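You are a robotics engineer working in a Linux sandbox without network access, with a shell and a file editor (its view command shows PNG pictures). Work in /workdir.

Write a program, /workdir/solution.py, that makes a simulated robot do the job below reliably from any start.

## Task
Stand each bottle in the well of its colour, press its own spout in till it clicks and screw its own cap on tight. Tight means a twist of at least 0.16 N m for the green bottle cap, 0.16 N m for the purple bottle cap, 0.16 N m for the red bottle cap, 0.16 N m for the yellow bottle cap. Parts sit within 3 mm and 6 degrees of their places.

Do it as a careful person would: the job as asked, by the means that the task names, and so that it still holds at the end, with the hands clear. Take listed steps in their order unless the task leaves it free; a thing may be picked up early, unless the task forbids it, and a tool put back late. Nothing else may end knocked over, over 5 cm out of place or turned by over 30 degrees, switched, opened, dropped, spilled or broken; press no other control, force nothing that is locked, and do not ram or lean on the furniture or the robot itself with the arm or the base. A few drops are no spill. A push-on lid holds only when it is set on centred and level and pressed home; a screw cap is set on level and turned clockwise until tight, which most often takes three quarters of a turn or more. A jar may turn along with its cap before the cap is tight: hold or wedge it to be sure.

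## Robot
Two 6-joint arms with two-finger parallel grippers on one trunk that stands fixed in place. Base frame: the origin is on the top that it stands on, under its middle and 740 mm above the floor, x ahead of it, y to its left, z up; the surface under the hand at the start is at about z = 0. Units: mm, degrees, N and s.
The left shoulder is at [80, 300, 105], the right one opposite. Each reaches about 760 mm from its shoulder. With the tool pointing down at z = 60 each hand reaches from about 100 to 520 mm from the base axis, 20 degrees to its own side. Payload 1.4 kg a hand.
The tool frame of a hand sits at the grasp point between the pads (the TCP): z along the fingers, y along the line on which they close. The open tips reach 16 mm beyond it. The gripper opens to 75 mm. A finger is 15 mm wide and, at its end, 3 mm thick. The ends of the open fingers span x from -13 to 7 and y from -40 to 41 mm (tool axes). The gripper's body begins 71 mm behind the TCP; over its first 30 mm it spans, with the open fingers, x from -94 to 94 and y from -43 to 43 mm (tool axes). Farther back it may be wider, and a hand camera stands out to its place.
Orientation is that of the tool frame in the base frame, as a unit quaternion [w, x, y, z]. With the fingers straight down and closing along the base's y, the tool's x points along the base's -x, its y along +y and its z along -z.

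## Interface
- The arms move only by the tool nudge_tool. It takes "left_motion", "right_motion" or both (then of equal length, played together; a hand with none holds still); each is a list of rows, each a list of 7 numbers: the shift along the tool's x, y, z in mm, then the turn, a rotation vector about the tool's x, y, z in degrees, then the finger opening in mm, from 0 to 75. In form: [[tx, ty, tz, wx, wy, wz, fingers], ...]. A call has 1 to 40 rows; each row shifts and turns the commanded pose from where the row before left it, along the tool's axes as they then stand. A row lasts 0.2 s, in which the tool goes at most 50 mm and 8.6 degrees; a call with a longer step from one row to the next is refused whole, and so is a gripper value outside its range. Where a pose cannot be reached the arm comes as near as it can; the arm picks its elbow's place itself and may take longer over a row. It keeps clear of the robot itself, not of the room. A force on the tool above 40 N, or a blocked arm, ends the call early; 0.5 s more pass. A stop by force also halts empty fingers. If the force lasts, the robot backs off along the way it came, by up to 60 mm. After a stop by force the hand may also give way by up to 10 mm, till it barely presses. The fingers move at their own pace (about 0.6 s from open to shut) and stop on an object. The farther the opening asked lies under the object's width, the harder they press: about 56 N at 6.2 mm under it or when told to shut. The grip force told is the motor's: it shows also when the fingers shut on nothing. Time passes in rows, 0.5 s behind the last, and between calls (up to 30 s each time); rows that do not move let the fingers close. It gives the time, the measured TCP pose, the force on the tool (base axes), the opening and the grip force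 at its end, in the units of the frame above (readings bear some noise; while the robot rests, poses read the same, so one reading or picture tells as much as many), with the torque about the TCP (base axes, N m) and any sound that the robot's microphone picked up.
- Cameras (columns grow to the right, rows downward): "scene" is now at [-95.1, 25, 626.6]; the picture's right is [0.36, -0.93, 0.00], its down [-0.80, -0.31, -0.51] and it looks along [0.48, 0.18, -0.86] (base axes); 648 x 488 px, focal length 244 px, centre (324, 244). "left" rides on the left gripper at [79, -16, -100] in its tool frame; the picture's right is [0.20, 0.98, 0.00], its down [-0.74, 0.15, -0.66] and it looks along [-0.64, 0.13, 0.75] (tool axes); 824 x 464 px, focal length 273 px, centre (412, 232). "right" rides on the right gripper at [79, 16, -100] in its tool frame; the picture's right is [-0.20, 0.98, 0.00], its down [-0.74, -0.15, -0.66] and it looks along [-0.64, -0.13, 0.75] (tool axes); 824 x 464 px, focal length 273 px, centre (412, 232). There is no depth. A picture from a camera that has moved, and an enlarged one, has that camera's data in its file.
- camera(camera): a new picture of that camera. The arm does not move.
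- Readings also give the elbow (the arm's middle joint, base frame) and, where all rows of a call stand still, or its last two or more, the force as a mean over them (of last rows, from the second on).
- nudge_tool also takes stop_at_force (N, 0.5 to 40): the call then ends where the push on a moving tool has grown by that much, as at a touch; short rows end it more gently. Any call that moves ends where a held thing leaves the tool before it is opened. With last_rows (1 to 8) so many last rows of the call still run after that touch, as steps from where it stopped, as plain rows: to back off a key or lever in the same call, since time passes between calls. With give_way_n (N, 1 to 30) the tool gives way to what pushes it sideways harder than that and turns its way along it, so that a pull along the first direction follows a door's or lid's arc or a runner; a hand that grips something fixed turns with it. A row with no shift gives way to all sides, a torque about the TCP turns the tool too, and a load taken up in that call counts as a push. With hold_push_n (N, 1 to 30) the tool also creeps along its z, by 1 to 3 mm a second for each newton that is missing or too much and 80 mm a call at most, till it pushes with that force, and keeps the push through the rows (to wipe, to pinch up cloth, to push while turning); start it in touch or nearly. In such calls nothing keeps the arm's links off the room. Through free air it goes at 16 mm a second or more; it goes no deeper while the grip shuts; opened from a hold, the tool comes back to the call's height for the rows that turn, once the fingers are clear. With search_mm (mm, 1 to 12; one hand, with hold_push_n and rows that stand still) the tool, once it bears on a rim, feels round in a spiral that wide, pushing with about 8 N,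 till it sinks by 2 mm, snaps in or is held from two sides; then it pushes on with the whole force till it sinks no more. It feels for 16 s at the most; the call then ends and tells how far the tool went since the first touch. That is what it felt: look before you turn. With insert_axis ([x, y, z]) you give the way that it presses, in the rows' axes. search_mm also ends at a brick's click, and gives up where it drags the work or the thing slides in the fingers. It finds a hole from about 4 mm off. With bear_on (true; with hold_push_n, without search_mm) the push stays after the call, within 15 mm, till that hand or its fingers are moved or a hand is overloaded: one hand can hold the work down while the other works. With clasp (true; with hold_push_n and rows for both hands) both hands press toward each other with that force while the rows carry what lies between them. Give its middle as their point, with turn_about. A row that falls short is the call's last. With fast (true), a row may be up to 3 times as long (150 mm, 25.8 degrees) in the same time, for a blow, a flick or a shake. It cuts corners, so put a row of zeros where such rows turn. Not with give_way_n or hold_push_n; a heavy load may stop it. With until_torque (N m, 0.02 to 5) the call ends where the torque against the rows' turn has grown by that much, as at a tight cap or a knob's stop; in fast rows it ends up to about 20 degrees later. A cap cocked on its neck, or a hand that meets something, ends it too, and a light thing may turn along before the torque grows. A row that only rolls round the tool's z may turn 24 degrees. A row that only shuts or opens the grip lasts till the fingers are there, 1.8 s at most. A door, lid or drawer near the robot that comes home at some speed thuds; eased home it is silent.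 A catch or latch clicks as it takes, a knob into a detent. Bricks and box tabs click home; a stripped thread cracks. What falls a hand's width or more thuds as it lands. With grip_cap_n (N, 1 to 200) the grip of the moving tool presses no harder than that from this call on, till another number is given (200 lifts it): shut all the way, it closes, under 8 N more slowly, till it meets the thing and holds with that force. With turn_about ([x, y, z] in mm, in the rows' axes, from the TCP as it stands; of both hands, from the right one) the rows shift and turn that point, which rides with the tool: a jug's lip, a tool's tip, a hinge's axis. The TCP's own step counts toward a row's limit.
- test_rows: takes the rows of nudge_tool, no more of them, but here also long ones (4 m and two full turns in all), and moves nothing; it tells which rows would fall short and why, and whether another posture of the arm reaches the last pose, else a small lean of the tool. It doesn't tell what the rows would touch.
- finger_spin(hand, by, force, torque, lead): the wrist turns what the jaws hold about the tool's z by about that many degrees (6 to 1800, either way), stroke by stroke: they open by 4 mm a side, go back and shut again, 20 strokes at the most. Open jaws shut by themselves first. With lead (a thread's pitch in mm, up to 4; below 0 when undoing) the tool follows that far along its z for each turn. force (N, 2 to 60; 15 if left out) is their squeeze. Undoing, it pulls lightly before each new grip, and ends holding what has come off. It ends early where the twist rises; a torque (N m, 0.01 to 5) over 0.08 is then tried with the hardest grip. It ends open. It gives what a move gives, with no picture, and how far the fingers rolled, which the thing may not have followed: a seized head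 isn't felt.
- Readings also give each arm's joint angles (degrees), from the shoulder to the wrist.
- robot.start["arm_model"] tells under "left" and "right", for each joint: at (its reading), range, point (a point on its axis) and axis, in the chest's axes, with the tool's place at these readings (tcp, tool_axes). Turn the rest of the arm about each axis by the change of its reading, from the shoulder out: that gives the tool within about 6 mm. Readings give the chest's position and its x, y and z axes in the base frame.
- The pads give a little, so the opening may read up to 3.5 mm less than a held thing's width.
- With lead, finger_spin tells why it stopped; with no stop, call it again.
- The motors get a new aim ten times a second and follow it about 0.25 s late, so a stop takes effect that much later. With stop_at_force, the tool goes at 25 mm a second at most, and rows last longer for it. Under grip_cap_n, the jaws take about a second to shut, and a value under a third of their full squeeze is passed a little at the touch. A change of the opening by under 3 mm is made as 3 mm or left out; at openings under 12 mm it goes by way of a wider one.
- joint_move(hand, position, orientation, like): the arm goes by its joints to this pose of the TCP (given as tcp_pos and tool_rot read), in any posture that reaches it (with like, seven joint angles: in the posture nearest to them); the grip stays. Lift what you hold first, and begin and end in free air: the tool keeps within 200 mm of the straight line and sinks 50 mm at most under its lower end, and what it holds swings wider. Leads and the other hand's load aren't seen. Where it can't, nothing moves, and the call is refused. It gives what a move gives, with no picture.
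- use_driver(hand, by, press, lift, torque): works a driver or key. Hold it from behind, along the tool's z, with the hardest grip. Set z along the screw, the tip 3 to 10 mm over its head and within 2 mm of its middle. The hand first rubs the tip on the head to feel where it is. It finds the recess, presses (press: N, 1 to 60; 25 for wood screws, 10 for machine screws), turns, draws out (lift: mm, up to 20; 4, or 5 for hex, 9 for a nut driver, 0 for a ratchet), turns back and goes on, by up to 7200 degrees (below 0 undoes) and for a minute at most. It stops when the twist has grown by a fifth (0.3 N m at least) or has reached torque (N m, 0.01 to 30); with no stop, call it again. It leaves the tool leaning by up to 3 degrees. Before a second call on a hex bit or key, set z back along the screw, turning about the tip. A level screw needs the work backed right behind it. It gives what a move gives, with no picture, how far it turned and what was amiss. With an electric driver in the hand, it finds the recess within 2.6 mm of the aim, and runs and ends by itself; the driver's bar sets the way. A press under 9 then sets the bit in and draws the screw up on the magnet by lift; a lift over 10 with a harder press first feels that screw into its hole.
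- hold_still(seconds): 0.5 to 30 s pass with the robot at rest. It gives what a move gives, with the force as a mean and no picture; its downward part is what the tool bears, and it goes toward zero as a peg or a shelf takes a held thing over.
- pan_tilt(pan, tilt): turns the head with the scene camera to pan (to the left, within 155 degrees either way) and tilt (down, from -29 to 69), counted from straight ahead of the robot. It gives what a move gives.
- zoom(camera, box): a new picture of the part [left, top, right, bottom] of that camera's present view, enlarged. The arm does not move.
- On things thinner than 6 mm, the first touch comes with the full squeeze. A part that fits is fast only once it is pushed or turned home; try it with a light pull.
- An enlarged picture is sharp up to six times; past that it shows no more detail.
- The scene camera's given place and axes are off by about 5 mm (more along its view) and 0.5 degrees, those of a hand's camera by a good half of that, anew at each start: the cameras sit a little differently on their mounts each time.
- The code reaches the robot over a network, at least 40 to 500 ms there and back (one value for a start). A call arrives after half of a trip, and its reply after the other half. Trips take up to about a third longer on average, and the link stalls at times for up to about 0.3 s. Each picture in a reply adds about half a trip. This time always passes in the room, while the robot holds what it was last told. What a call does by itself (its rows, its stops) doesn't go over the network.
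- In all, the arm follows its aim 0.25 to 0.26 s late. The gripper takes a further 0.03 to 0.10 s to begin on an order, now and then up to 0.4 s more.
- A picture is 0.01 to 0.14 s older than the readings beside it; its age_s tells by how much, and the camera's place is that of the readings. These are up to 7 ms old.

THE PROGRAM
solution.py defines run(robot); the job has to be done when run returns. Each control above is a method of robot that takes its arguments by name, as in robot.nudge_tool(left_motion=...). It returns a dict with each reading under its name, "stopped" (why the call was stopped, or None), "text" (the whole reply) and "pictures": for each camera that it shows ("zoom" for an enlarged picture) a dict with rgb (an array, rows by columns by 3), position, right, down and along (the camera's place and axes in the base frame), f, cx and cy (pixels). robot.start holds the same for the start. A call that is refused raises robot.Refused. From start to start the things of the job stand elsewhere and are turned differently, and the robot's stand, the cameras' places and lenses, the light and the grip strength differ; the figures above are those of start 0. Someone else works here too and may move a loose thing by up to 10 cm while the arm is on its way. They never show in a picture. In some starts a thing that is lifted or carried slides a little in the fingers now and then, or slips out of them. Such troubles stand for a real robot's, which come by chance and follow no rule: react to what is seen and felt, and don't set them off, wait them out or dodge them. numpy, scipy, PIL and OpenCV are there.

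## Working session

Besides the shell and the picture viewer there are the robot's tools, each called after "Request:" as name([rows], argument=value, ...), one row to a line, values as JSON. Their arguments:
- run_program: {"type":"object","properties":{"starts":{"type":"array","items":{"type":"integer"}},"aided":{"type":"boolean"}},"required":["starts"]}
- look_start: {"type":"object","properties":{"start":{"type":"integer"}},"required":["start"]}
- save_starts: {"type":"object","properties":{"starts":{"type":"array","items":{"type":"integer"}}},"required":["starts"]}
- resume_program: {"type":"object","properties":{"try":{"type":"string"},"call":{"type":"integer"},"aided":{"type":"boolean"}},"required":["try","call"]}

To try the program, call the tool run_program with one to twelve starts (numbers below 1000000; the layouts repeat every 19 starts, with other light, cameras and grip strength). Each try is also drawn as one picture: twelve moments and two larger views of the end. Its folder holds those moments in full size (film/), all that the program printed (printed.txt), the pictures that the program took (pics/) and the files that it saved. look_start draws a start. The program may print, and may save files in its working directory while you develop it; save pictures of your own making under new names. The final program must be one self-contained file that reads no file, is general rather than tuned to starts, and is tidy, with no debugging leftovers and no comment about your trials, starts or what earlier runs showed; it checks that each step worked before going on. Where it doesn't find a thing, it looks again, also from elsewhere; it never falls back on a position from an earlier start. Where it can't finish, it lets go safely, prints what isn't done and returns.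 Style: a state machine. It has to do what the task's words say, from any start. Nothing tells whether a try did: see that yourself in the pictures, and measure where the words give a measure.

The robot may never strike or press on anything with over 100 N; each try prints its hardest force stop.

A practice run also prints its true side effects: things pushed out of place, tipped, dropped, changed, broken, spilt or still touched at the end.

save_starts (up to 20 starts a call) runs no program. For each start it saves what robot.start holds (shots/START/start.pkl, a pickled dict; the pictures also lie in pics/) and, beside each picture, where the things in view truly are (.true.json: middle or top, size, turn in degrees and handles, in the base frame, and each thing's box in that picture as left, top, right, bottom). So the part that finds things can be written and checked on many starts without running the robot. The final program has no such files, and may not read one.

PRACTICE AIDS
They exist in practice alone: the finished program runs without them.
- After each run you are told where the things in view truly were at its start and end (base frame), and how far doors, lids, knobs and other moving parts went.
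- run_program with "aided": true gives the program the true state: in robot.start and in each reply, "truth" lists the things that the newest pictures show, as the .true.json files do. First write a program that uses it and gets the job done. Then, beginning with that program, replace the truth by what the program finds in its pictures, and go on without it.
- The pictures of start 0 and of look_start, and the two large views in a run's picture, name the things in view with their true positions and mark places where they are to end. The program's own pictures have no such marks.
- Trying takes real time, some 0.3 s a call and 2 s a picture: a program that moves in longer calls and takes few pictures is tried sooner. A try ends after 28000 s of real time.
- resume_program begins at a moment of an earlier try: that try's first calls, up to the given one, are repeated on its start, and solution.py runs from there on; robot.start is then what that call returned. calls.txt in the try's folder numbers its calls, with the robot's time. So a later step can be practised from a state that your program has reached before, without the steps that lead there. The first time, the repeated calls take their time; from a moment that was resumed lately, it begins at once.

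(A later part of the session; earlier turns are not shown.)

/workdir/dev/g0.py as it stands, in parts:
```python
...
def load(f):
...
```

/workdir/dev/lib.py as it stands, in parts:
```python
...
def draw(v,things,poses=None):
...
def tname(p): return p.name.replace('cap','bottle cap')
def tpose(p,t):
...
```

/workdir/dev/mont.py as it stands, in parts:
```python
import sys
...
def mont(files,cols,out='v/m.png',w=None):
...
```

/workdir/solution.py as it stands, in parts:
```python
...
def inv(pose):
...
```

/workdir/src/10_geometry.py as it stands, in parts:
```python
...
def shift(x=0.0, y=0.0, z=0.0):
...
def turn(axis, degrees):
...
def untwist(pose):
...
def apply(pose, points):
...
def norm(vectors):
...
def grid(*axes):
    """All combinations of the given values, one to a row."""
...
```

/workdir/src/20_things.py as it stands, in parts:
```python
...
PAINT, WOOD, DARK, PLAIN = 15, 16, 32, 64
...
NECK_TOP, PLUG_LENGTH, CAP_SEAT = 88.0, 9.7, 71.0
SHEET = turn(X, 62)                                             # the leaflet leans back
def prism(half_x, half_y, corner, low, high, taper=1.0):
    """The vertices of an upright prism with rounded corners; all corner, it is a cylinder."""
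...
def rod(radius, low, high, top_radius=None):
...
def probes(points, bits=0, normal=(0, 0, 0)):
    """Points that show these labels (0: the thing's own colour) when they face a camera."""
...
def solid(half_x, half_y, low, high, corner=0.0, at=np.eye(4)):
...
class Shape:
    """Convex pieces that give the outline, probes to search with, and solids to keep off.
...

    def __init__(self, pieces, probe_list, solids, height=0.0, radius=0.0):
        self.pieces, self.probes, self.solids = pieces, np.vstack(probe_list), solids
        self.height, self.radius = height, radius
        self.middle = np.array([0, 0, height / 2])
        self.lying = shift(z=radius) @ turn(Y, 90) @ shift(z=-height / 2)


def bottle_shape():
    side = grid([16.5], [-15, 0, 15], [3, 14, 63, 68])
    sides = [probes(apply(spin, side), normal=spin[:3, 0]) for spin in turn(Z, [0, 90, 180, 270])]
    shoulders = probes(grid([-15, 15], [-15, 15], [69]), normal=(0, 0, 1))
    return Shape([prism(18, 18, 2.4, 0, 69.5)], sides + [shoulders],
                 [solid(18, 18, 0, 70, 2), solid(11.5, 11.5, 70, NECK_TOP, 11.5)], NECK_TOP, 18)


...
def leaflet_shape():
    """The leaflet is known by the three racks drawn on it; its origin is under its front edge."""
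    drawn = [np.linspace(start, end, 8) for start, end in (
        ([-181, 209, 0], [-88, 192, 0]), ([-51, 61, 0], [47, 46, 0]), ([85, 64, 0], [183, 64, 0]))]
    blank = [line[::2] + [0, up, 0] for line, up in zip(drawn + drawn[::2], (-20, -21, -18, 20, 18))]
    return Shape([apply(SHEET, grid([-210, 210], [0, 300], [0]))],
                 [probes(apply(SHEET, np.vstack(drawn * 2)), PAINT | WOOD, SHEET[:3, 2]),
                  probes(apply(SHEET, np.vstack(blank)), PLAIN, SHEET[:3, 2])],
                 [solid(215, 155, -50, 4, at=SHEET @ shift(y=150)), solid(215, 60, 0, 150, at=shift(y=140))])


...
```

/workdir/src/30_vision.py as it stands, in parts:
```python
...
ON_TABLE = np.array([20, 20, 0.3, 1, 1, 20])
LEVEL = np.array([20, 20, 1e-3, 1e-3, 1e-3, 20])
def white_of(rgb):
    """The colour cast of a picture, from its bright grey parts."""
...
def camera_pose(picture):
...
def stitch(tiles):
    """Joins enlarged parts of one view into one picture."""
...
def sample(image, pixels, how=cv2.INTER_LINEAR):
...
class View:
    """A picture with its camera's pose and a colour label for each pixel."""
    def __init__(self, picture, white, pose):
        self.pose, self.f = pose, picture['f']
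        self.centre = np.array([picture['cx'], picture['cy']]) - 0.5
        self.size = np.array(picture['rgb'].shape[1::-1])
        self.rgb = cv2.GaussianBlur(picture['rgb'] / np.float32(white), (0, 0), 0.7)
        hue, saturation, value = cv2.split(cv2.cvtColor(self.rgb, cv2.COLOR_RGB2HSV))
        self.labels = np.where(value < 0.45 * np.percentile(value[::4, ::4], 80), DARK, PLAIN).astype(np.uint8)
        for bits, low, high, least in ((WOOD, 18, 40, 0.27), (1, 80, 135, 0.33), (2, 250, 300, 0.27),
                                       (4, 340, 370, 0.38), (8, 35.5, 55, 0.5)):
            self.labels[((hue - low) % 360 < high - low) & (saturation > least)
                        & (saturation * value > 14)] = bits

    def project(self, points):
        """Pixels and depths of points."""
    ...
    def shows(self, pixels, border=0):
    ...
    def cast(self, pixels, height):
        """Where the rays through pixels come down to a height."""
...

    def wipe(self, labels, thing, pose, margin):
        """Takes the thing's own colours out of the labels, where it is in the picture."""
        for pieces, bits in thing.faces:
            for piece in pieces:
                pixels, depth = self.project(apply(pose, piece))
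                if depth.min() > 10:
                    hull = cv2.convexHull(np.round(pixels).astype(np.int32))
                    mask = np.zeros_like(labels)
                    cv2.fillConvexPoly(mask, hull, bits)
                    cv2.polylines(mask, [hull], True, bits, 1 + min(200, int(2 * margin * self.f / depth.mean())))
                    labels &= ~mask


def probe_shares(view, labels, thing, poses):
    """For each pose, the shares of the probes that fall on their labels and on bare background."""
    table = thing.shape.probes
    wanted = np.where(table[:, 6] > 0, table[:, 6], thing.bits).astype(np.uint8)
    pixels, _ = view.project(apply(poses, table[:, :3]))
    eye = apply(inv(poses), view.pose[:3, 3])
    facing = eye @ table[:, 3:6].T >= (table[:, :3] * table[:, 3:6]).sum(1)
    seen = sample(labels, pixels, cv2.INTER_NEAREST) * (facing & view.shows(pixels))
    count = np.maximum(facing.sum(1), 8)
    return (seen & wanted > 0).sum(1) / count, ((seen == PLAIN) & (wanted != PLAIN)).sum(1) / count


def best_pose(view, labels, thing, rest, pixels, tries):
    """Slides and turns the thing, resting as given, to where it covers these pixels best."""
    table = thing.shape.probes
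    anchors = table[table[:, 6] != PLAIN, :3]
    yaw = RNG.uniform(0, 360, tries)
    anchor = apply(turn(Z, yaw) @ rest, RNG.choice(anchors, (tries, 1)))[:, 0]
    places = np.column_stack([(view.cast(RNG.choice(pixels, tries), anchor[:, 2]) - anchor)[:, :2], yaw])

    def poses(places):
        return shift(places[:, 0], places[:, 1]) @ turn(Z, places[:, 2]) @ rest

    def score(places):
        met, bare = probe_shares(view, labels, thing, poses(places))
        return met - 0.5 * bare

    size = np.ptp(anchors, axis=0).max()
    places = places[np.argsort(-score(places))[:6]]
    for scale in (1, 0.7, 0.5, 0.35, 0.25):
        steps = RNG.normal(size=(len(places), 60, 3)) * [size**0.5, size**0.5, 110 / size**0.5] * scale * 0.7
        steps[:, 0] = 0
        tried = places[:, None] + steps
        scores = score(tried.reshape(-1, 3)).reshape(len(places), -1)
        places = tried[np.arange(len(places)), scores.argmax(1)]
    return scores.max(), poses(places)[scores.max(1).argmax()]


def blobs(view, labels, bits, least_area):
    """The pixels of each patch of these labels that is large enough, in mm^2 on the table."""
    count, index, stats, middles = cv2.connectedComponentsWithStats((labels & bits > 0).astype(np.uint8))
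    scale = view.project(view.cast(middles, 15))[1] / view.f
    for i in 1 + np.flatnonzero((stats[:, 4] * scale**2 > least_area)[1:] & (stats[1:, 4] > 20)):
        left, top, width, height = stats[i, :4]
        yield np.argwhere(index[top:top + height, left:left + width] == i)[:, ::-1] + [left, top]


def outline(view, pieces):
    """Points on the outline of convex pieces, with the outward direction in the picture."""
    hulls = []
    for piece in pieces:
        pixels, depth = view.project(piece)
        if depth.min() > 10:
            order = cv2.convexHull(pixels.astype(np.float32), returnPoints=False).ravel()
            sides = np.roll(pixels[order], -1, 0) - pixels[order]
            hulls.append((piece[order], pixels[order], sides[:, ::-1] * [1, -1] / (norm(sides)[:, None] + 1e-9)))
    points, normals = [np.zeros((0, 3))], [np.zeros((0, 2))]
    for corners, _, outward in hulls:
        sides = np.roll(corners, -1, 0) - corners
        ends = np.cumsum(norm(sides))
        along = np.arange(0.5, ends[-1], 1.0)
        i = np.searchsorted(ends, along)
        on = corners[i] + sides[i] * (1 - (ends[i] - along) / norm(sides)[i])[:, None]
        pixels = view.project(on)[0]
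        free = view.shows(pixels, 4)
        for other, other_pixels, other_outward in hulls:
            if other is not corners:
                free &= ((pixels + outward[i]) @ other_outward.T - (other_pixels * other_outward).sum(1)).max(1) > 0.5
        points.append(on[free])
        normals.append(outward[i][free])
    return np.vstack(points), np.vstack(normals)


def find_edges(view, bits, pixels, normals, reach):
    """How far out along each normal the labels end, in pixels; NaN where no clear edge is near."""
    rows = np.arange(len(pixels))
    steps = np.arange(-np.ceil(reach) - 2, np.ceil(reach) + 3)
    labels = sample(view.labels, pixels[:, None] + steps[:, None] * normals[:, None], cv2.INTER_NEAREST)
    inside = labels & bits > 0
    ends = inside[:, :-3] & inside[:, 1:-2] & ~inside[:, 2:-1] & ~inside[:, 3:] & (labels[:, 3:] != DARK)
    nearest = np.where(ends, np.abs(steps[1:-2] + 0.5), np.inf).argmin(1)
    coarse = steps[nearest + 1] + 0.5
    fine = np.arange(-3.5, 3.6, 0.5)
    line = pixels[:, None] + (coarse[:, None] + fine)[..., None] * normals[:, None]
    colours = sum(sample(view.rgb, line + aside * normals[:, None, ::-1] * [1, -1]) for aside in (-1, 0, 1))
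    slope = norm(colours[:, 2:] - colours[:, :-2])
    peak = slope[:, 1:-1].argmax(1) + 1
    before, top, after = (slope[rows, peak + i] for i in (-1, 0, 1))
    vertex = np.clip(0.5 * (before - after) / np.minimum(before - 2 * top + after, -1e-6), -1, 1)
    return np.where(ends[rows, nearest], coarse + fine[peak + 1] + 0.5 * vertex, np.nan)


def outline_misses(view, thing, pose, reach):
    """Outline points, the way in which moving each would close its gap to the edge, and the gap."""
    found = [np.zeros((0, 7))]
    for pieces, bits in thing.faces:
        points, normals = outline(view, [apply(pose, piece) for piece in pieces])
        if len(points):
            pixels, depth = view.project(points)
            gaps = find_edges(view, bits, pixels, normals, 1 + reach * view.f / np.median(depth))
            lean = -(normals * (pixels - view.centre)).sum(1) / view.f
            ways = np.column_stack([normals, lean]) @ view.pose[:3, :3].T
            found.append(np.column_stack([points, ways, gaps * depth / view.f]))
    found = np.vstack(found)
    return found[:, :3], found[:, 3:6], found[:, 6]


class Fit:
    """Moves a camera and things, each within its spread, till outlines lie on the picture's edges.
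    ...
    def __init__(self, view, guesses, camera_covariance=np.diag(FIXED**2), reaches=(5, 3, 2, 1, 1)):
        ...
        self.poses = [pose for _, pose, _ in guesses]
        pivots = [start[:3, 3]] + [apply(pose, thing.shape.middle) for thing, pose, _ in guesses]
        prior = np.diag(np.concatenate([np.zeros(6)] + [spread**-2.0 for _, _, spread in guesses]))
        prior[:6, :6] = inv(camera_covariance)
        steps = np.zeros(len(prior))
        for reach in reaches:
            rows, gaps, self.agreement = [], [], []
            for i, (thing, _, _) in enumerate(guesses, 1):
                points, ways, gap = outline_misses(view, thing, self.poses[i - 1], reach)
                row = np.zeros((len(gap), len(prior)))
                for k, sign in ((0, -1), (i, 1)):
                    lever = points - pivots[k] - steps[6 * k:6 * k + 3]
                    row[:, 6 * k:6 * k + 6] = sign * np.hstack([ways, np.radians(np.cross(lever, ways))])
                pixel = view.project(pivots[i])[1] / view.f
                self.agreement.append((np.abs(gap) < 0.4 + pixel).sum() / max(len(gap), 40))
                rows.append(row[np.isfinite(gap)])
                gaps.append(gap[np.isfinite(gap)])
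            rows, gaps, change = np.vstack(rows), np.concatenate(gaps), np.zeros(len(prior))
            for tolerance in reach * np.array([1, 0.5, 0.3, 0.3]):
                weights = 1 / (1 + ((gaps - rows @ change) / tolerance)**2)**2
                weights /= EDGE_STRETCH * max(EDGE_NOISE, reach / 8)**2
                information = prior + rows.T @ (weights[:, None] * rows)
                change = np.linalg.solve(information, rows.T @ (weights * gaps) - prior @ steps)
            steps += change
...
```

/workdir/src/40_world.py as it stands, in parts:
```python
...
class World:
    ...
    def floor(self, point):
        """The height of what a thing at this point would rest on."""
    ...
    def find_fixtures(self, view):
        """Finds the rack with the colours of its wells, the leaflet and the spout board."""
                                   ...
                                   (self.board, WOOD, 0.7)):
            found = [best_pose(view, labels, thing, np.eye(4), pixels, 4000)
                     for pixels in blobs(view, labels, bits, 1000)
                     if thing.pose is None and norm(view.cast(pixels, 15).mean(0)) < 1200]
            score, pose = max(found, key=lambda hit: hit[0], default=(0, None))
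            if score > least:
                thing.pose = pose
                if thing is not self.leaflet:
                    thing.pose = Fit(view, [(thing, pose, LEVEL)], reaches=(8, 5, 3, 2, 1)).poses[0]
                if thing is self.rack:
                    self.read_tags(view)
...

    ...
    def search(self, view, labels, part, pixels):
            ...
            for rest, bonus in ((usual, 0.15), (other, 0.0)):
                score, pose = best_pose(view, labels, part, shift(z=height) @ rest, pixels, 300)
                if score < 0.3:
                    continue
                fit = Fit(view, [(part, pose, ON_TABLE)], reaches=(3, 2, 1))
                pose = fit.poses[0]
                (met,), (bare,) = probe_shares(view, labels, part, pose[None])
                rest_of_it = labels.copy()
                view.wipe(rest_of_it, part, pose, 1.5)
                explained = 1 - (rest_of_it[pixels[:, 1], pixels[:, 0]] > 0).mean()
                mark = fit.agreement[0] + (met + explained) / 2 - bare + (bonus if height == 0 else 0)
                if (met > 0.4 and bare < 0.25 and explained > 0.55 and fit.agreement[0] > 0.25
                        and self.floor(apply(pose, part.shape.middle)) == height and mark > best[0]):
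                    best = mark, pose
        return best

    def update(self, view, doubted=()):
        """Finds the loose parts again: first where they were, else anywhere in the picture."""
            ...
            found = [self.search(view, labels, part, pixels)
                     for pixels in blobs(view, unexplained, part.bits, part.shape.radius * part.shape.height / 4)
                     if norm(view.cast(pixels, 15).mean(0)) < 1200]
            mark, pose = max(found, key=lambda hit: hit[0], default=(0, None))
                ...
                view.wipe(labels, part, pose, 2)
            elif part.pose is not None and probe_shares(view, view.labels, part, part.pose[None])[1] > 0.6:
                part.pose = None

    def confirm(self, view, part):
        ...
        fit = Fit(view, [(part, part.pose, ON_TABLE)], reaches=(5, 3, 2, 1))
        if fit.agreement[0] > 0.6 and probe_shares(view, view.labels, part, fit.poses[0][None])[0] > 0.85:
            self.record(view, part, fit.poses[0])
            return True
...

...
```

```bash
cd /workdir; cat > dev/t_b.py <<'E'
exec(open('dev/lib.py').read())
ims=[]
PAL=np.zeros((65,3),np.uint8);PAL[1]=0,200,0;PAL[2]=150,0,255;PAL[4]=255,0,0;PAL[8]=255,255,0;PAL[16]=140,90,40;PAL[32]=40,40,40;PAL[64]=200,200,200
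for s,n in ((0,'red'),(2,'green'),(3,'green'),(6,'yellow'),(7,'green'),(9,'purple'),(14,'green'),(14,'red'),(12,'green')):
    d=pickle.load(open(f'data/m{s}.pkl','rb'));p=stitch(d['tiles']);v=View(p,white_of(d['full']['rgb']),camera_pose(p))
    w=World();w.find_fixtures(v);w.update(v)
    e=np.median([p.middle-d['truth'][tname(p)]['centre'] for p in w.parts.values() if p.pose is not None],0)
    p=w.parts['bottle',n];M=shift(e[0],e[1])@tpose(p,d['truth'][tname(p)]);f=Fit(v,[(p,M,ON_TABLE)]);p.pose=f.poses[0]
    print(s,n,f.agreement,probe_shares(v,v.labels,p,p.pose[None]))
    c=v.project(p.middle)[0].astype(int);sl=np.s_[c[1]-70:c[1]+70,c[0]-60:c[0]+60]
    ims+=[draw(v,[p])[sl],PAL[v.labels][sl]]
mont(ims,6,w=300)
E
python3 dev/t_b.py
```

```text
0 red [np.float64(0.4336917562724014)] (array([0.8]), array([0.2]))
2 green [np.float64(0.1971326164874552)] (array([0.8]), array([0.2]))
3 green [np.float64(0.21505376344086022)] (array([0.7]), array([0.1]))
6 yellow [np.float64(0.2939068100358423)] (array([0.6]), array([0.2]))
7 green [np.float64(0.45161290322580644)] (array([0.7]), array([0.2]))
9 purple [np.float64(0.36200716845878134)] (array([0.7]), array([0.2]))
14 green [np.float64(0.06810035842293907)] (array([0.1]), array([0.7]))
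14 red [np.float64(0.5878136200716846)] (array([0.5]), array([0.5]))
12 green [np.float64(0.3835125448028674)] (array([0.6]), array([0.4]))
```

View /workdir/v/m.png

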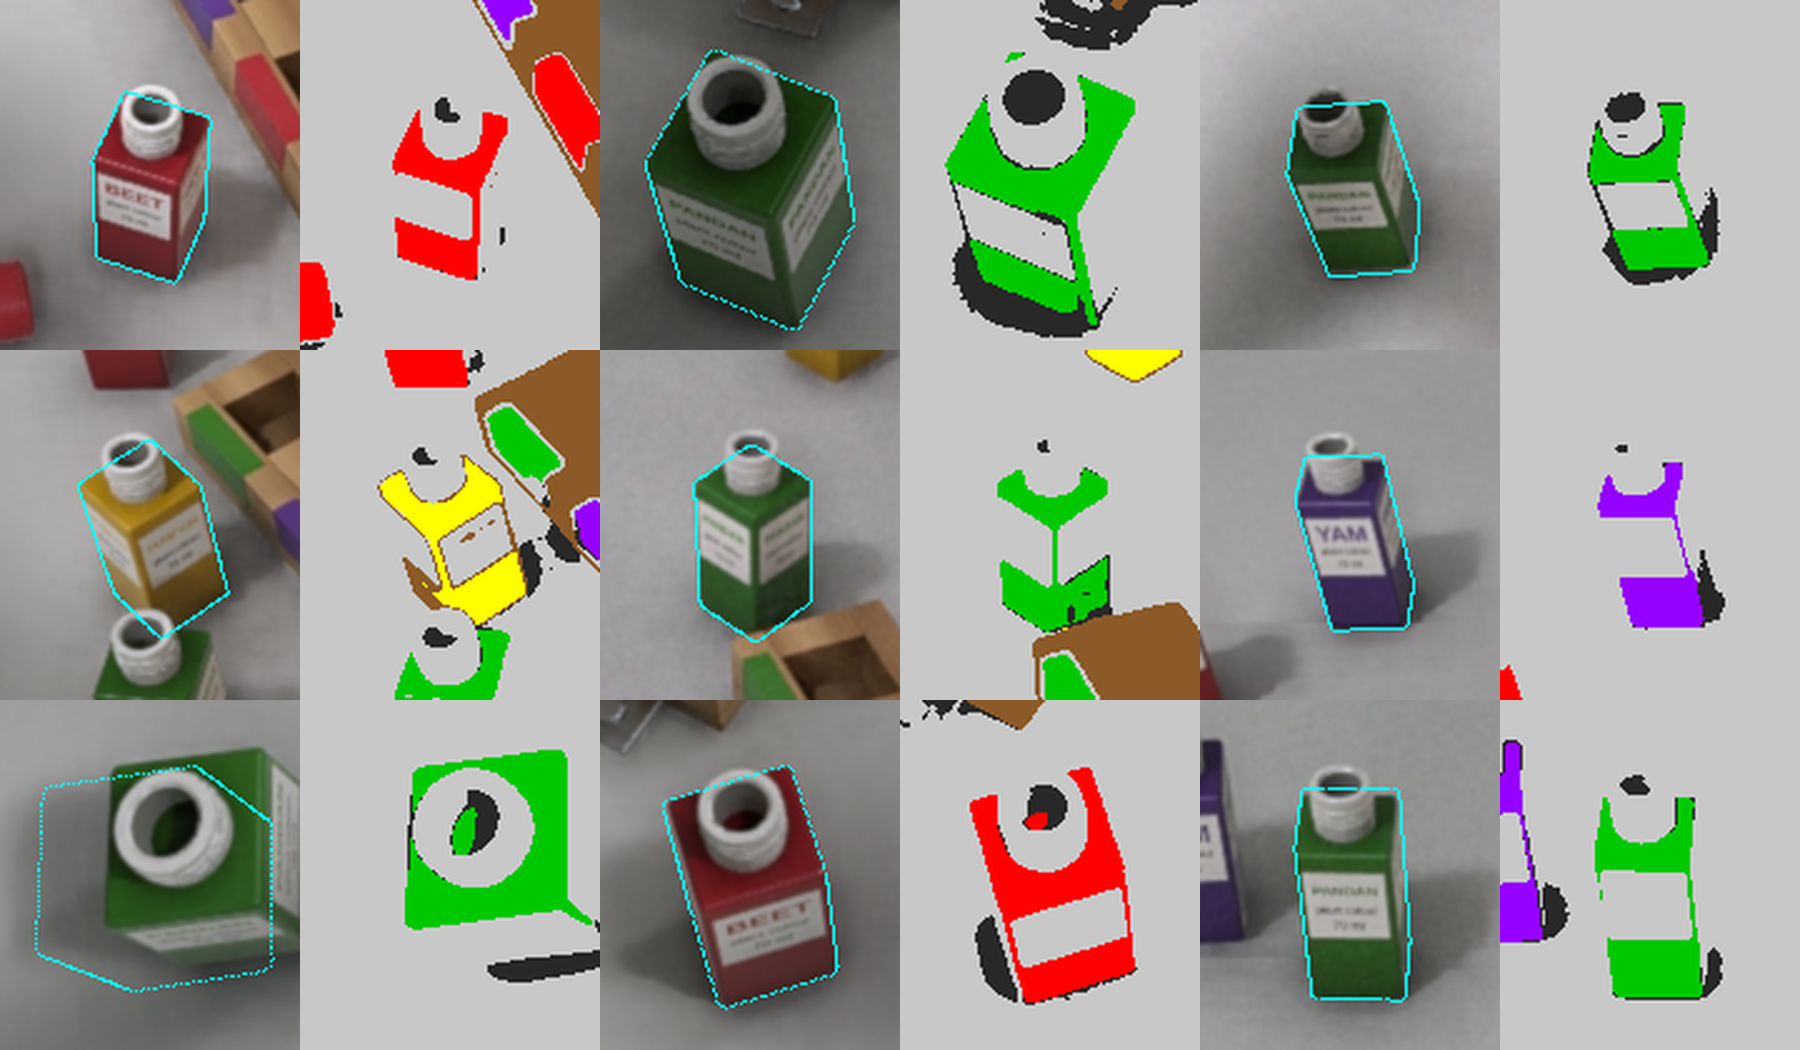

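```bash
cd /workdir; python3 - <<'E'
s=open('src/30_vision.py').read()
s=s.replace("((WOOD, 18, 40, 0.27), (1, 80, 135, 0.33), (2, 250, 300, 0.27),\n                                       (4, 340, 370, 0.38), (8, 35.5, 55, 0.5)):","((WOOD, 18, 40, 0.27), (1, 85, 135, 0.27), (2, 250, 300, 0.18),\n                                       (4, 340, 370, 0.22), (8, 35.5, 55, 0.45)):").replace("(saturation * value > 14)","(saturation * value > 12)")
s=s.replace('''    def wipe(self, labels, thing, pose, margin):
        """Takes the thing's own colours out of the labels, where it is in the picture."""
        for pieces, bits in thing.faces:
            for piece in pieces:
                pixels, depth = self.project(apply(pose, piece))
                if depth.min() > 10:
                    hull = cv2.convexHull(np.round(pixels).astype(np.int32))
                    mask = np.zeros_like(labels)
                    cv2.fillConvexPoly(mask, hull, bits)
                    cv2.polylines(mask, [hull], True, bits, 1 + min(200, int(2 * margin * self.f / depth.mean())))
                    labels &= ~mask
''','''    def wipe(self, labels, faces, pose, margin):
        """Takes the labels of some faces out, where these are in the picture."""
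        for pieces, bits in faces:
            for piece in pieces:
                pixels, depth = self.project(apply(pose, piece))
                if depth.max() > 10:
                    hull = cv2.convexHull(np.round(pixels[depth > 10]).astype(np.int32))
                    mask = np.zeros_like(labels)
                    cv2.fillConvexPoly(mask, hull, bits)
                    cv2.polylines(mask, [hull], True, bits, 1 + min(99, int(2 * margin * self.f / depth.mean())))
                    labels &= ~mask
''')
s=s.replace('''    eye = apply(inv(poses), view.pose[:3, 3])
    facing = eye @ table[:, 3:6].T >= (table[:, :3] * table[:, 3:6]).sum(1)
    seen = sample(labels, pixels, cv2.INTER_NEAREST) * (facing & view.shows(pixels))
    count = np.maximum(facing.sum(1), 8)
    return (seen & wanted > 0).sum(1) / count, ((seen == PLAIN) & (wanted != PLAIN)).sum(1) / count
''','''    eye = apply(inv(poses), view.pose[:3, 3])
    facing = (eye @ table[:, 3:6].T - (table[:, :3] * table[:, 3:6]).sum(1)) / norm(eye)[:, None]
    weights = np.where(table[:, 3:6].any(1), np.clip(3 * facing - 0.3, 0, 1), 1)
    weights /= np.maximum(weights.sum(1, keepdims=True), 8)
    seen = sample(labels, pixels, cv2.INTER_NEAREST) * view.shows(pixels)
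    met = seen & wanted > 0
    return (weights * met).sum(1), (weights * (~met & (seen == PLAIN))).sum(1)
''')
s=s.replace("anchors = table[table[:, 6] != PLAIN, :3]","anchors = table[table[:, 6] < PLAIN, :3]")
s=s.replace('''def outline(view, pieces):
    """Points on the outline of convex pieces, with the outward direction in the picture."""
    hulls = []
    for piece in pieces:
        pixels, depth = view.project(piece)
        if depth.min() > 10:
''','''def outline(view, pieces, blinds=()):
    """Points on the outline of convex pieces, with the outward direction in the picture."""
    hulls = []
    for piece in [*pieces, *blinds]:
        pixels, depth = view.project(piece)
        if depth.min() > 10:
''')
s=s.replace('''            hulls.append((piece[order], pixels[order], sides[:, ::-1] * [1, -1] / (norm(sides)[:, None] + 1e-9)))
    points, normals = [np.zeros((0, 3))], [np.zeros((0, 2))]
    for corners, _, outward in hulls:
''','''            hulls.append((piece[order], pixels[order], sides[:, ::-1] * [1, -1] / (norm(sides)[:, None] + 1e-9)))
    points, normals = [np.zeros((0, 3))], [np.zeros((0, 2))]
    for corners, _, outward in hulls[:max(0, len(hulls) - len(blinds))]:
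''')
s=s.replace("& (labels[:, 3:] != DARK)","& (labels[:, 3:] > 0)")
s=s.replace('''    found = [np.zeros((0, 7))]
''','''    found = [np.zeros((0, 8))]
''').replace('''points, normals = outline(view, [apply(pose, piece) for piece in pieces])''','''points, normals = outline(view, [apply(pose, piece) for piece in pieces],
                                  [apply(pose, piece) for piece in thing.shape.blinds])''')
s=s.replace('''            found.append(np.column_stack([points, ways, gaps * depth / view.f]))
    found = np.vstack(found)
    return found[:, :3], found[:, 3:6], found[:, 6]
''','''            within = sample(view.labels, (pixels - 2 * normals)[None], cv2.INTER_NEAREST)[0]
            found.append(np.column_stack([points, ways, gaps * depth / view.f, within & (bits | PLAIN) > 0]))
    found = np.vstack(found)
    return found[:, :3], found[:, 3:6], found[:, 6], found[:, 7]
''').replace('''"""Outline points, the way in which moving each would close its gap to the edge, and the gap."""''','''"""Outline points, the way outward at each, the gap to the edge, and whether nothing hides it."""''')
s=s.replace("points, ways, gap = outline_misses","points, ways, gap, in_sight = outline_misses")
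s=s.replace('''                pixel = view.project(pivots[i])[1] / view.f
                self.agreement.append((np.abs(gap) < 0.4 + pixel).sum() / max(len(gap), 40))
''','''                slack = 0.5 + 0.5 * view.project(pivots[i])[1] / view.f
                self.agreement.append(np.nansum(np.exp(-0.5 * (gap / slack)**2)) / max((0.5 + 0.5 * in_sight).sum(), 50))
''')
open('src/30_vision.py','w').write(s)
s=open('src/20_things.py').read()
s=s.replace("height=0.0, radius=0.0):","height=0.0, radius=0.0, blinds=()):").replace("self.height, self.radius = height, radius","self.height, self.radius, self.blinds = height, radius, blinds")
s=s.replace('''    side = grid([16.5], [-15, 0, 15], [3, 14, 63, 68])
    sides = [probes(apply(spin, side), normal=spin[:3, 0]) for spin in turn(Z, [0, 90, 180, 270])]
    shoulders = probes(grid([-15, 15], [-15, 15], [69]), normal=(0, 0, 1))
    return Shape([prism(18, 18, 2.4, 0, 69.5)], sides + [shoulders],
                 [solid(18, 18, 0, 70, 2), solid(11.5, 11.5, 70, NECK_TOP, 11.5)], NECK_TOP, 18)
''','''    marks = [probes([[0, 0, 86], [0, 0, 80]], PLAIN | DARK)]
    for side in turn(Z, [0, 90, 180, 270]):
        marks += [probes(apply(side, grid([18], [-15, 0, 15], [3, 19, 64])), 0, side[:3, 0]),
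                  probes(apply(side, grid([18], [-11, 11], [31])), PLAIN | DARK, side[:3, 0]),
                  probes(apply(side, [[15.5, 15.5, 69.5]]), 0, side[:3, :3] @ [0.5, 0.5, 0.7])]
    return Shape([prism(18, 18, 2.4, 0, 69.5)], marks,
                 [solid(18, 18, 0, 70, 2), solid(12, 12, 70, NECK_TOP, 12)], NECK_TOP, 18,
                 blinds=[rod(13, 70, NECK_TOP + 1)])
''')
open('src/20_things.py','w').write(s)
s=open('src/40_world.py').read()
import re
s=re.sub(r"view\.wipe\((\w+), ([\w.]+), ",r"view.wipe(\1, \2.faces, ",s)
s=s.replace('''                score, pose = best_pose(view, labels, part, shift(z=height) @ rest, pixels, 300)
                if score < 0.3:
                    continue
                fit = Fit(view, [(part, pose, ON_TABLE)], reaches=(3, 2, 1))
                pose = fit.poses[0]
                (met,), (bare,) = probe_shares(view, labels, part, pose[None])
                rest_of_it = labels.copy()
                view.wipe(rest_of_it, part.faces, pose, 1.5)
                explained = 1 - (rest_of_it[pixels[:, 1], pixels[:, 0]] > 0).mean()
                mark = fit.agreement[0] + (met + explained) / 2 - bare + (bonus if height == 0 else 0)
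                if (met > 0.4 and bare < 0.25 and explained > 0.55 and fit.agreement[0] > 0.25
                        and self.floor(apply(pose, part.shape.middle)) == height and mark > best[0]):
                    best = mark, pose
        return best
''','''                for pose in likely_poses(view, labels, part, shift(z=height) @ rest, pixels, 1500, 0.3):
                    fit = Fit(view, [(part, pose, ON_TABLE)], reaches=(3, 2, 1, 1))
                    pose = fit.poses[0]
                    (met,), (bare,) = probe_shares(view, labels, part, pose[None])
                    explained = covered(view, part, pose, pixels)
                    mark = fit.agreement[0] + (met + explained) / 2 - bare + (bonus if height == 0 else 0)
                    if (met > 0.4 and bare < 0.25 and explained > 0.55 and fit.agreement[0] > 0.25
                            and self.floor(apply(pose, part.shape.middle)) == height and mark > best[0]):
                        best = mark, pose
        return best
''')
s=s.replace('''            found = [best_pose(view, labels, thing, np.eye(4), pixels, 4000)
                     for pixels in blobs(view, labels, bits, 1000)
                     if thing.pose is None and norm(view.cast(pixels, 15).mean(0)) < 1200]
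            score, pose = max(found, key=lambda hit: hit[0], default=(0, None))
            if score > least:
                thing.pose = pose
                if thing is not self.leaflet:
                    thing.pose = Fit(view, [(thing, pose, LEVEL)], reaches=(8, 5, 3, 2, 1)).poses[0]
''','''            patches = blobs(view, labels, bits, 1000) if thing.pose is None else ()
            found = np.array([pose for pixels in patches
                              for pose in likely_poses(view, labels, thing, np.eye(4), pixels, 4000, least)])
            if len(found):
                thing.pose = found[np.subtract(*probe_shares(view, labels, thing, found)).argmax()]
                if thing is not self.leaflet:
                    thing.pose = Fit(view, [(thing, thing.pose, LEVEL)], reaches=(8, 5, 3, 2, 1)).poses[0]
''').replace('''part.shape.height / 4)
                     if norm(view.cast(pixels, 15).mean(0)) < 1200]''','''part.shape.height / 4)]''')
open('src/40_world.py','w').write(s)
s=open('src/30_vision.py').read()
s=s.replace('''def best_pose(view, labels, thing, rest, pixels, tries):
    """Slides and turns the thing, resting as given, to where it covers these pixels best."""''','''def likely_poses(view, labels, thing, rest, pixels, tries, least):
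    """Slides and turns the thing, resting as given, to the few places that suit this patch best."""''')
s=s.replace('''    places = places[np.argsort(-score(places))[:6]]
''','''    scores = score(places)
    sector = (yaw // 45).astype(int)
    places = places[[np.where(sector == i, scores, -9).argmax() for i in range(8)]]
''')
s=s.replace('''    return scores.max(), poses(places)[scores.max(1).argmax()]
''','''    scores = scores.max(1)
    return [poses(places)[i] for i in np.argsort(-scores)[:4] if scores[i] > max(least, scores.max() - 0.15)]
''')
s=s.replace('''    scale = view.project(view.cast(middles, 15))[1] / view.f
    for i in 1 + np.flatnonzero((stats[:, 4] * scale**2 > least_area)[1:] & (stats[1:, 4] > 20)):
''','''    spots = view.cast(np.nan_to_num(middles), 15)
    area = stats[:, 4] * (view.project(spots)[1] / view.f)**2
    for i in 1 + np.flatnonzero(((area > least_area) & (stats[:, 4] > 20) & (norm(spots) < 1200))[1:]):
''')
s=s.replace('''def outline(view''','''def covered(view, thing, pose, pixels):
    """The share of these pixels that the thing would cover."""
    mask = np.full_like(view.labels, thing.bits)
    view.wipe(mask, thing.faces, pose, 1)
    return (mask[pixels[:, 1], pixels[:, 0]] == 0).mean()


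def outline(view''')
open('src/30_vision.py','w').write(s)
E
python3 dev/t_survey.py $(seq 0 18)
```

```text
0 2.7 True [-7.7  6.4] [3.8 3.4] [1.  1.3 1.9 2. ] ['green bottle MISSING', 'purple bottle [-17.1  -3.7 -26. ] 90', 'red bottle [-2.7  9.7 -0. ] 13']
1 2.6 True [2.9 4.3] [1.9 0.6] [1.8 1.7 1.4 2. ] []
2 2.4 True [11.1  9.2] [63.2 15.2] [1.6 1.8 1.9] ['green bottle [210.8 -38.6 -26. ] 90', 'green cap MISSING']
3 2.3 True [ -3.4 -11.3] [1.  2.4] [1.9 2.  1.4 1.4] ['yellow bottle [ -1.5 -18.2   0. ] 33']
4 2.4 True [7.  3.8] [1.9 2.3] [1.1 1.5 1.4 1.5] ['purple bottle [ 8.3  5.  -0. ] 17', 'red bottle [10.4  6.   0. ] 29', 'yellow bottle [6.6 9.5 0. ] 18']
5 2.4 True [4.3 4.2] [2.1 2.1] [1.8 1.4 1.6 1.8] ['yellow bottle [ 9.5 10.3 -0. ] 20']
6 2.9 True [-3.9  0. ] [1.6 1.7] [1.4 1.3 1.5 2.1] ['green bottle [ 0.1  4.8 -0. ] 21', 'purple bottle MISSING', 'yellow bottle MISSING']
7 2.8 True [ 4.4 -5.7] [0.6 0.3] [1.1 1.  0.7 1. ] ['green bottle MISSING']
8 2.6 True [ 5.  -6.7] [2.9 3.3] [1.6 2.  1.9 2.3] ['green bottle MISSING']
9 2.4 True [-5.5  2.4] [3.7 1.4] [1.9 1.3 1.3 1.8] []
10 2.5 True [-4.5  3.7] [2.  1.9] [1.2 1.9 2.  1.8] ['green bottle [-1.3  0.7 -0. ] 22', 'yellow bottle MISSING']
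11 2.5 True [  6.8 -11.2] [0.9 0.7] [2.2 1.9 2.1 1.9] ['yellow bottle MISSING']
12 2.4 True [-1.5 -4.8] [1.4 1.9] [1.4 1.6 1.5 1.5] []
13 2.7 True [ 2.9 -9.2] [0.7 0.8] [1.7 1.  0.3 1.3] ['green bottle MISSING', 'purple bottle MISSING']
14 2.5 True [-4.9 13.1] [5.1 4.3] [1.8 1.9 1.4 0.8] ['green bottle MISSING']
15 2.4 True [-8.4  6.4] [1.1 1.9] [1.5 1.6 0.9 1.9] ['yellow bottle [-6.6  8.3 -0. ] 12']
16 2.7 True [3.9 2.1] [2.4 1.5] [0.1 1.2 0.8 1.6] ['green bottle MISSING', 'purple bottle MISSING', 'red bottle [  4.8  -0.5 -26. ] 90', 'yellow bottle [10.3  5.4 -0. ] 22', 'red spout EXTRA']
17 2.3 True [-4.3 -1.4] [1.  1.3] [1.  1.8 1.4 1.8] []
18 2.2 True [-0.1  6.7] [1.9 1.6] [1.6 1.4 1.3 1.9] ['green bottle [ 2.4  7.4 -0. ] 21']
```

```bash
cd /workdir; cat > dev/t_b.py <<'E'
exec(open('dev/lib.py').read())
ims=[]
PAL=np.zeros((65,3),np.uint8);PAL[1]=0,200,0;PAL[2]=150,0,255;PAL[4]=255,0,0;PAL[8]=255,255,0;PAL[16]=140,90,40;PAL[32]=40,40,40;PAL[64]=200,200,200
for s,n in ((0,'green'),(0,'purple'),(4,'red'),(6,'purple'),(7,'green'),(13,'green'),(14,'green'),(11,'yellow'),(2,'green')):
    d=pickle.load(open(f'data/m{s}.pkl','rb'));p=stitch(d['tiles']);v=View(p,white_of(d['full']['rgb']),camera_pose(p))
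    w=World();w.find_fixtures(v);w.update(v)
    e=np.median([p.middle-d['truth'][tname(p)]['centre'] for p in w.parts.values() if p.pose is not None],0)
    p=w.parts['bottle',n];M=shift(e[0],e[1])@tpose(p,d['truth'][tname(p)]);f=Fit(v,[(p,M,ON_TABLE)],reaches=(8,5,3,2,1));p.pose=f.poses[0]
    print(s,n,np.array(f.agreement)*10,np.ravel(probe_shares(v,v.labels,p,p.pose[None]))*10,untwist(inv(M)@p.pose))
    c=v.project(p.middle)[0].astype(int);sl=np.s_[c[1]-70:c[1]+70,c[0]-60:c[0]+60]
    for px in blobs(v,v.labels,p.bits,400):
        if norm(px.mean(0)-c)<60:
            P=likely_poses(v,v.labels,p,np.eye(4),px,1500,.3);print('    ',len(px),[(untwist(inv(p.pose)@x)[[0,1,5]],np.ravel(probe_shares(v,v.labels,p,x[None]))*10) for x in P[:2]])
    ims+=[draw(v,[p])[sl],PAL[v.labels][sl]]
mont(ims,6,w=250)
E
python3 dev/t_b.py
```

```text
0 green [6.4] [9. 1.] [-2.3 -3.  -0.  -0.  -0.3 -1.6]
     1195 [(array([  6.8,  -3.9, -47. ]), array([10.,  0.])), (array([ 4.5, -3.6, 56.3]), array([10.,  0.]))]
0 purple [6.1] [8.6 1.4] [ 0.3  0.8 -0.   0.6  1.4 -1.8]
     1204 [(array([ -5.6,   3. , 157.9]), array([10.,  0.])), (array([  -4. ,    6.3, -121.4]), array([10.,  0.]))]
4 red [7.] [8.9 0. ] [ 0.5 -0.7 -0.  -1.6  2.3  0.8]
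     2125 [(array([-11.5,  -6.3,  36.1]), array([10.,  0.])), (array([-11.4,  -6.2, 126.2]), array([10.,  0.]))]
6 purple [7.] [6.7 1.9] [ 0.7 -0.  -0.   2.  -1.7 -0.7]
     1364 [(array([   7.2,    9. , -133.5]), array([10.,  0.])), (array([ 7. ,  9.1, 46.8]), array([10.,  0.]))]
7 green [6.3] [5.9 2.6] [ 0.6 -1.2 -0.  -2.6 -1.6  0.1]
     1374 [(array([  6.2,  -5.6, -47.1]), array([10.,  0.])), (array([  7.3,  -3.1, -37.7]), array([10.,  0.]))]
13 green [6.9] [8.5 0.4] [ 0.8 -1.3 -0.  -1.8 -1.5  0.3]
     2180 [(array([  4.7,  -4.6, -45.9]), array([10.,  0.])), (array([ 6. , -5.4, 42.1]), array([10.,  0.]))]
14 green [0.6] [1.  5.8] [-3.2  2.4 -0.   0.  -0.  20.9]
     2514 [(array([  30.6,    1.6, -147.4]), array([7.1, 2.5])), (array([ 30. ,   2.1, 125.4]), array([7. , 2.5]))]
11 yellow [6.9] [7.4 0. ] [-0.5  2.2 -0.   2.7  1.8 -0.1]
     2575 [(array([ -6.5,   9. , 137.8]), array([10.,  0.])), (array([  -3.1,    4.5, -149.3]), array([10.,  0.]))]
2 green [4.6] [6.8 2.6] [-2.1 -1.1  0.  -1.1  0.2  0. ]
     2750 [(array([  -1. ,   -0.4, -178.2]), array([8.5, 1.2])), (array([ -1.4,   0.1, -88.7]), array([8.5, 1.3]))]
```

View /workdir/v/m.png

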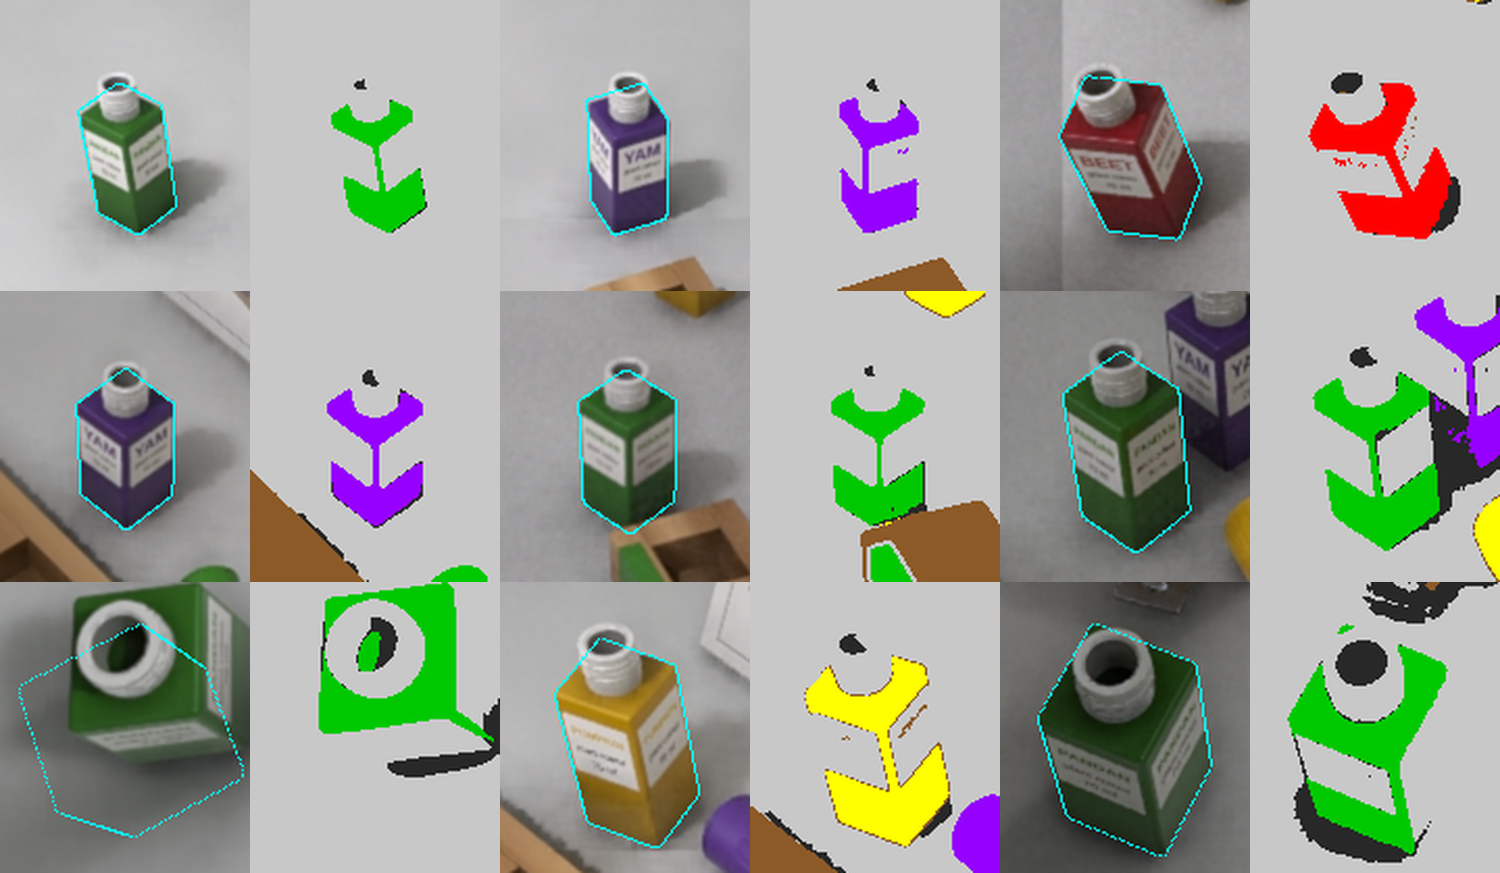

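```bash
cd /workdir; python3 - <<'E'
s=open('src/30_vision.py').read()
s=s.replace('''def probe_shares(view, labels, thing, poses):
    """For each pose, the shares of the probes that fall on their labels and on bare background."""
''','''def probe_counts(view, labels, thing, poses):
    """For each pose, how many probes fall on their labels, on bare background, and in sight at all."""
''')
s=s.replace('''    weights = np.where(table[:, 3:6].any(1), np.clip(3 * facing - 0.3, 0, 1), 1)
    weights /= np.maximum(weights.sum(1, keepdims=True), 8)
''','''    weights = np.where(table[:, 3:6].any(1), np.maximum(facing - 0.1, 0), 1)
''')
s=s.replace('''    return (weights * met).sum(1), (weights * (~met & (seen == PLAIN))).sum(1)
''','''    return (weights * met).sum(-1), (weights * (~met & (seen == PLAIN))).sum(-1), weights.sum(-1) + 1e-6


def probe_shares(view, labels, thing, pose):
    (met,), (bare,), (total,) = probe_counts(view, labels, thing, pose[None])
    return met / total, bare / total
''')
s=s.replace('''        met, bare = probe_shares(view, labels, thing, poses(places))
        return met - 0.5 * bare
''','''        met, bare, total = probe_counts(view, labels, thing, poses(places))
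        return (met - bare / 2) / (np.percentile(total, 90) + 1e-6)
''')
open('src/30_vision.py','w').write(s)
s=open('src/40_world.py').read()
s=s.replace("(met,), (bare,) = probe_shares(view, labels, part, pose[None])","met, bare = probe_shares(view, labels, part, pose)").replace("part.pose[None])","part.pose)").replace("fit.poses[0][None])","fit.poses[0])")
s=s.replace("found = np.array([pose for pixels in patches\n                              for pose in likely_poses(view, labels, thing, np.eye(4), pixels, 4000, least)])","found = [pose for pixels in patches\n                     for pose in likely_poses(view, labels, thing, np.eye(4), pixels, 4000, least)]").replace("if len(found):\n                thing.pose = found[np.subtract(*probe_shares(view, labels, thing, found)).argmax()]","if found:\n                thing.pose = max(found, key=lambda pose: probe_shares(view, labels, thing, pose)[0])")
open('src/40_world.py','w').write(s)
s=open('src/20_things.py').read()
s=s.replace("[3, 19, 64]","[3, 14, 26, 65]").replace("[-11, 11], [31]","[-11, 11], [35]").replace("probes(apply(side, [[15.5, 15.5, 69.5]]), 0, side[:3, :3] @ [0.5, 0.5, 0.7])]","probes(apply(side, grid([16], [-15, -8, 0, 8, 15], [69.5])), 0, side[:3, :3] @ [0.5, 0, 0.7])]")
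s=s.replace("PAINT | WOOD, SHEET[:3, 2])","PAINT | WOOD)").replace("PLAIN, SHEET[:3, 2])","PLAIN)")
open('src/20_things.py','w').write(s)
E
python3 dev/t_survey.py $(seq 0 18)
```

```text
0 2.7 True [-7.   6.5] [2.1 1.4] [1.  1.4 1.8 2. ] []
1 2.6 True [2.8 4.3] [1.8 0.6] [1.8 1.7 1.4 1.9] []
2 2.5 True [-8.5 13.6] [2.2 1.8] [1.7 1.6 1.8 1.9] []
3 2.4 True [ -3.9 -11. ] [1.2 1.6] [1.9 2.  1.4 1.4] []
4 2.6 True [6.  3.3] [1.8 1.7] [1.1 1.5 1.4 1.5] []
5 2.5 True [4.1 3.8] [1.6 1.1] [1.8 1.4 1.6 1.8] []
6 2.4 True [-4.3 -0.7] [0.8 0.7] [1.5 1.3 1.5 2.1] []
7 2.4 True [ 4.2 -5.7] [0.6 0.4] [1.1 1.1 0.7 1. ] []
8 2.3 True [ 4.7 -6.4] [2.9 3.4] [1.6 2.1 1.9 2.3] []
9 2.3 True [-5.5  2.3] [3.8 1.4] [1.9 1.3 1.3 1.8] []
10 2.4 True [-4.7  3.7] [1.7 1.9] [1.2 1.9 2.  1.8] []
11 2.4 True [  6.6 -11.4] [0.8 0.8] [2.2 1.9 2.1 1.9] []
12 2.4 True [-1.5 -4.9] [1.3 2. ] [1.5 1.6 1.5 1.5] []
13 2.4 True [ 2.9 -9.3] [0.7 0.8] [1.7 1.  0.3 1.3] []
14 2.3 True [-4.1 12.3] [5.5 4.9] [1.8 1.9 1.4 0.9] []
15 2.5 True [-8.6  6.3] [0.9 1.8] [1.5 1.6 0.9 1.9] []
16 2.8 True [2.8 1.8] [0.3 0.6] [0.2 1.2 0.8 1.6] ['green bottle MISSING', 'purple bottle MISSING', 'red spout EXTRA']
17 2.5 True [-4.4 -1.4] [1.1 1.2] [1.  1.8 1.2 1.8] []
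18 2.5 True [-0.3  6.3] [1.8 1.8] [1.6 1.4 1.3 1.9] []
```

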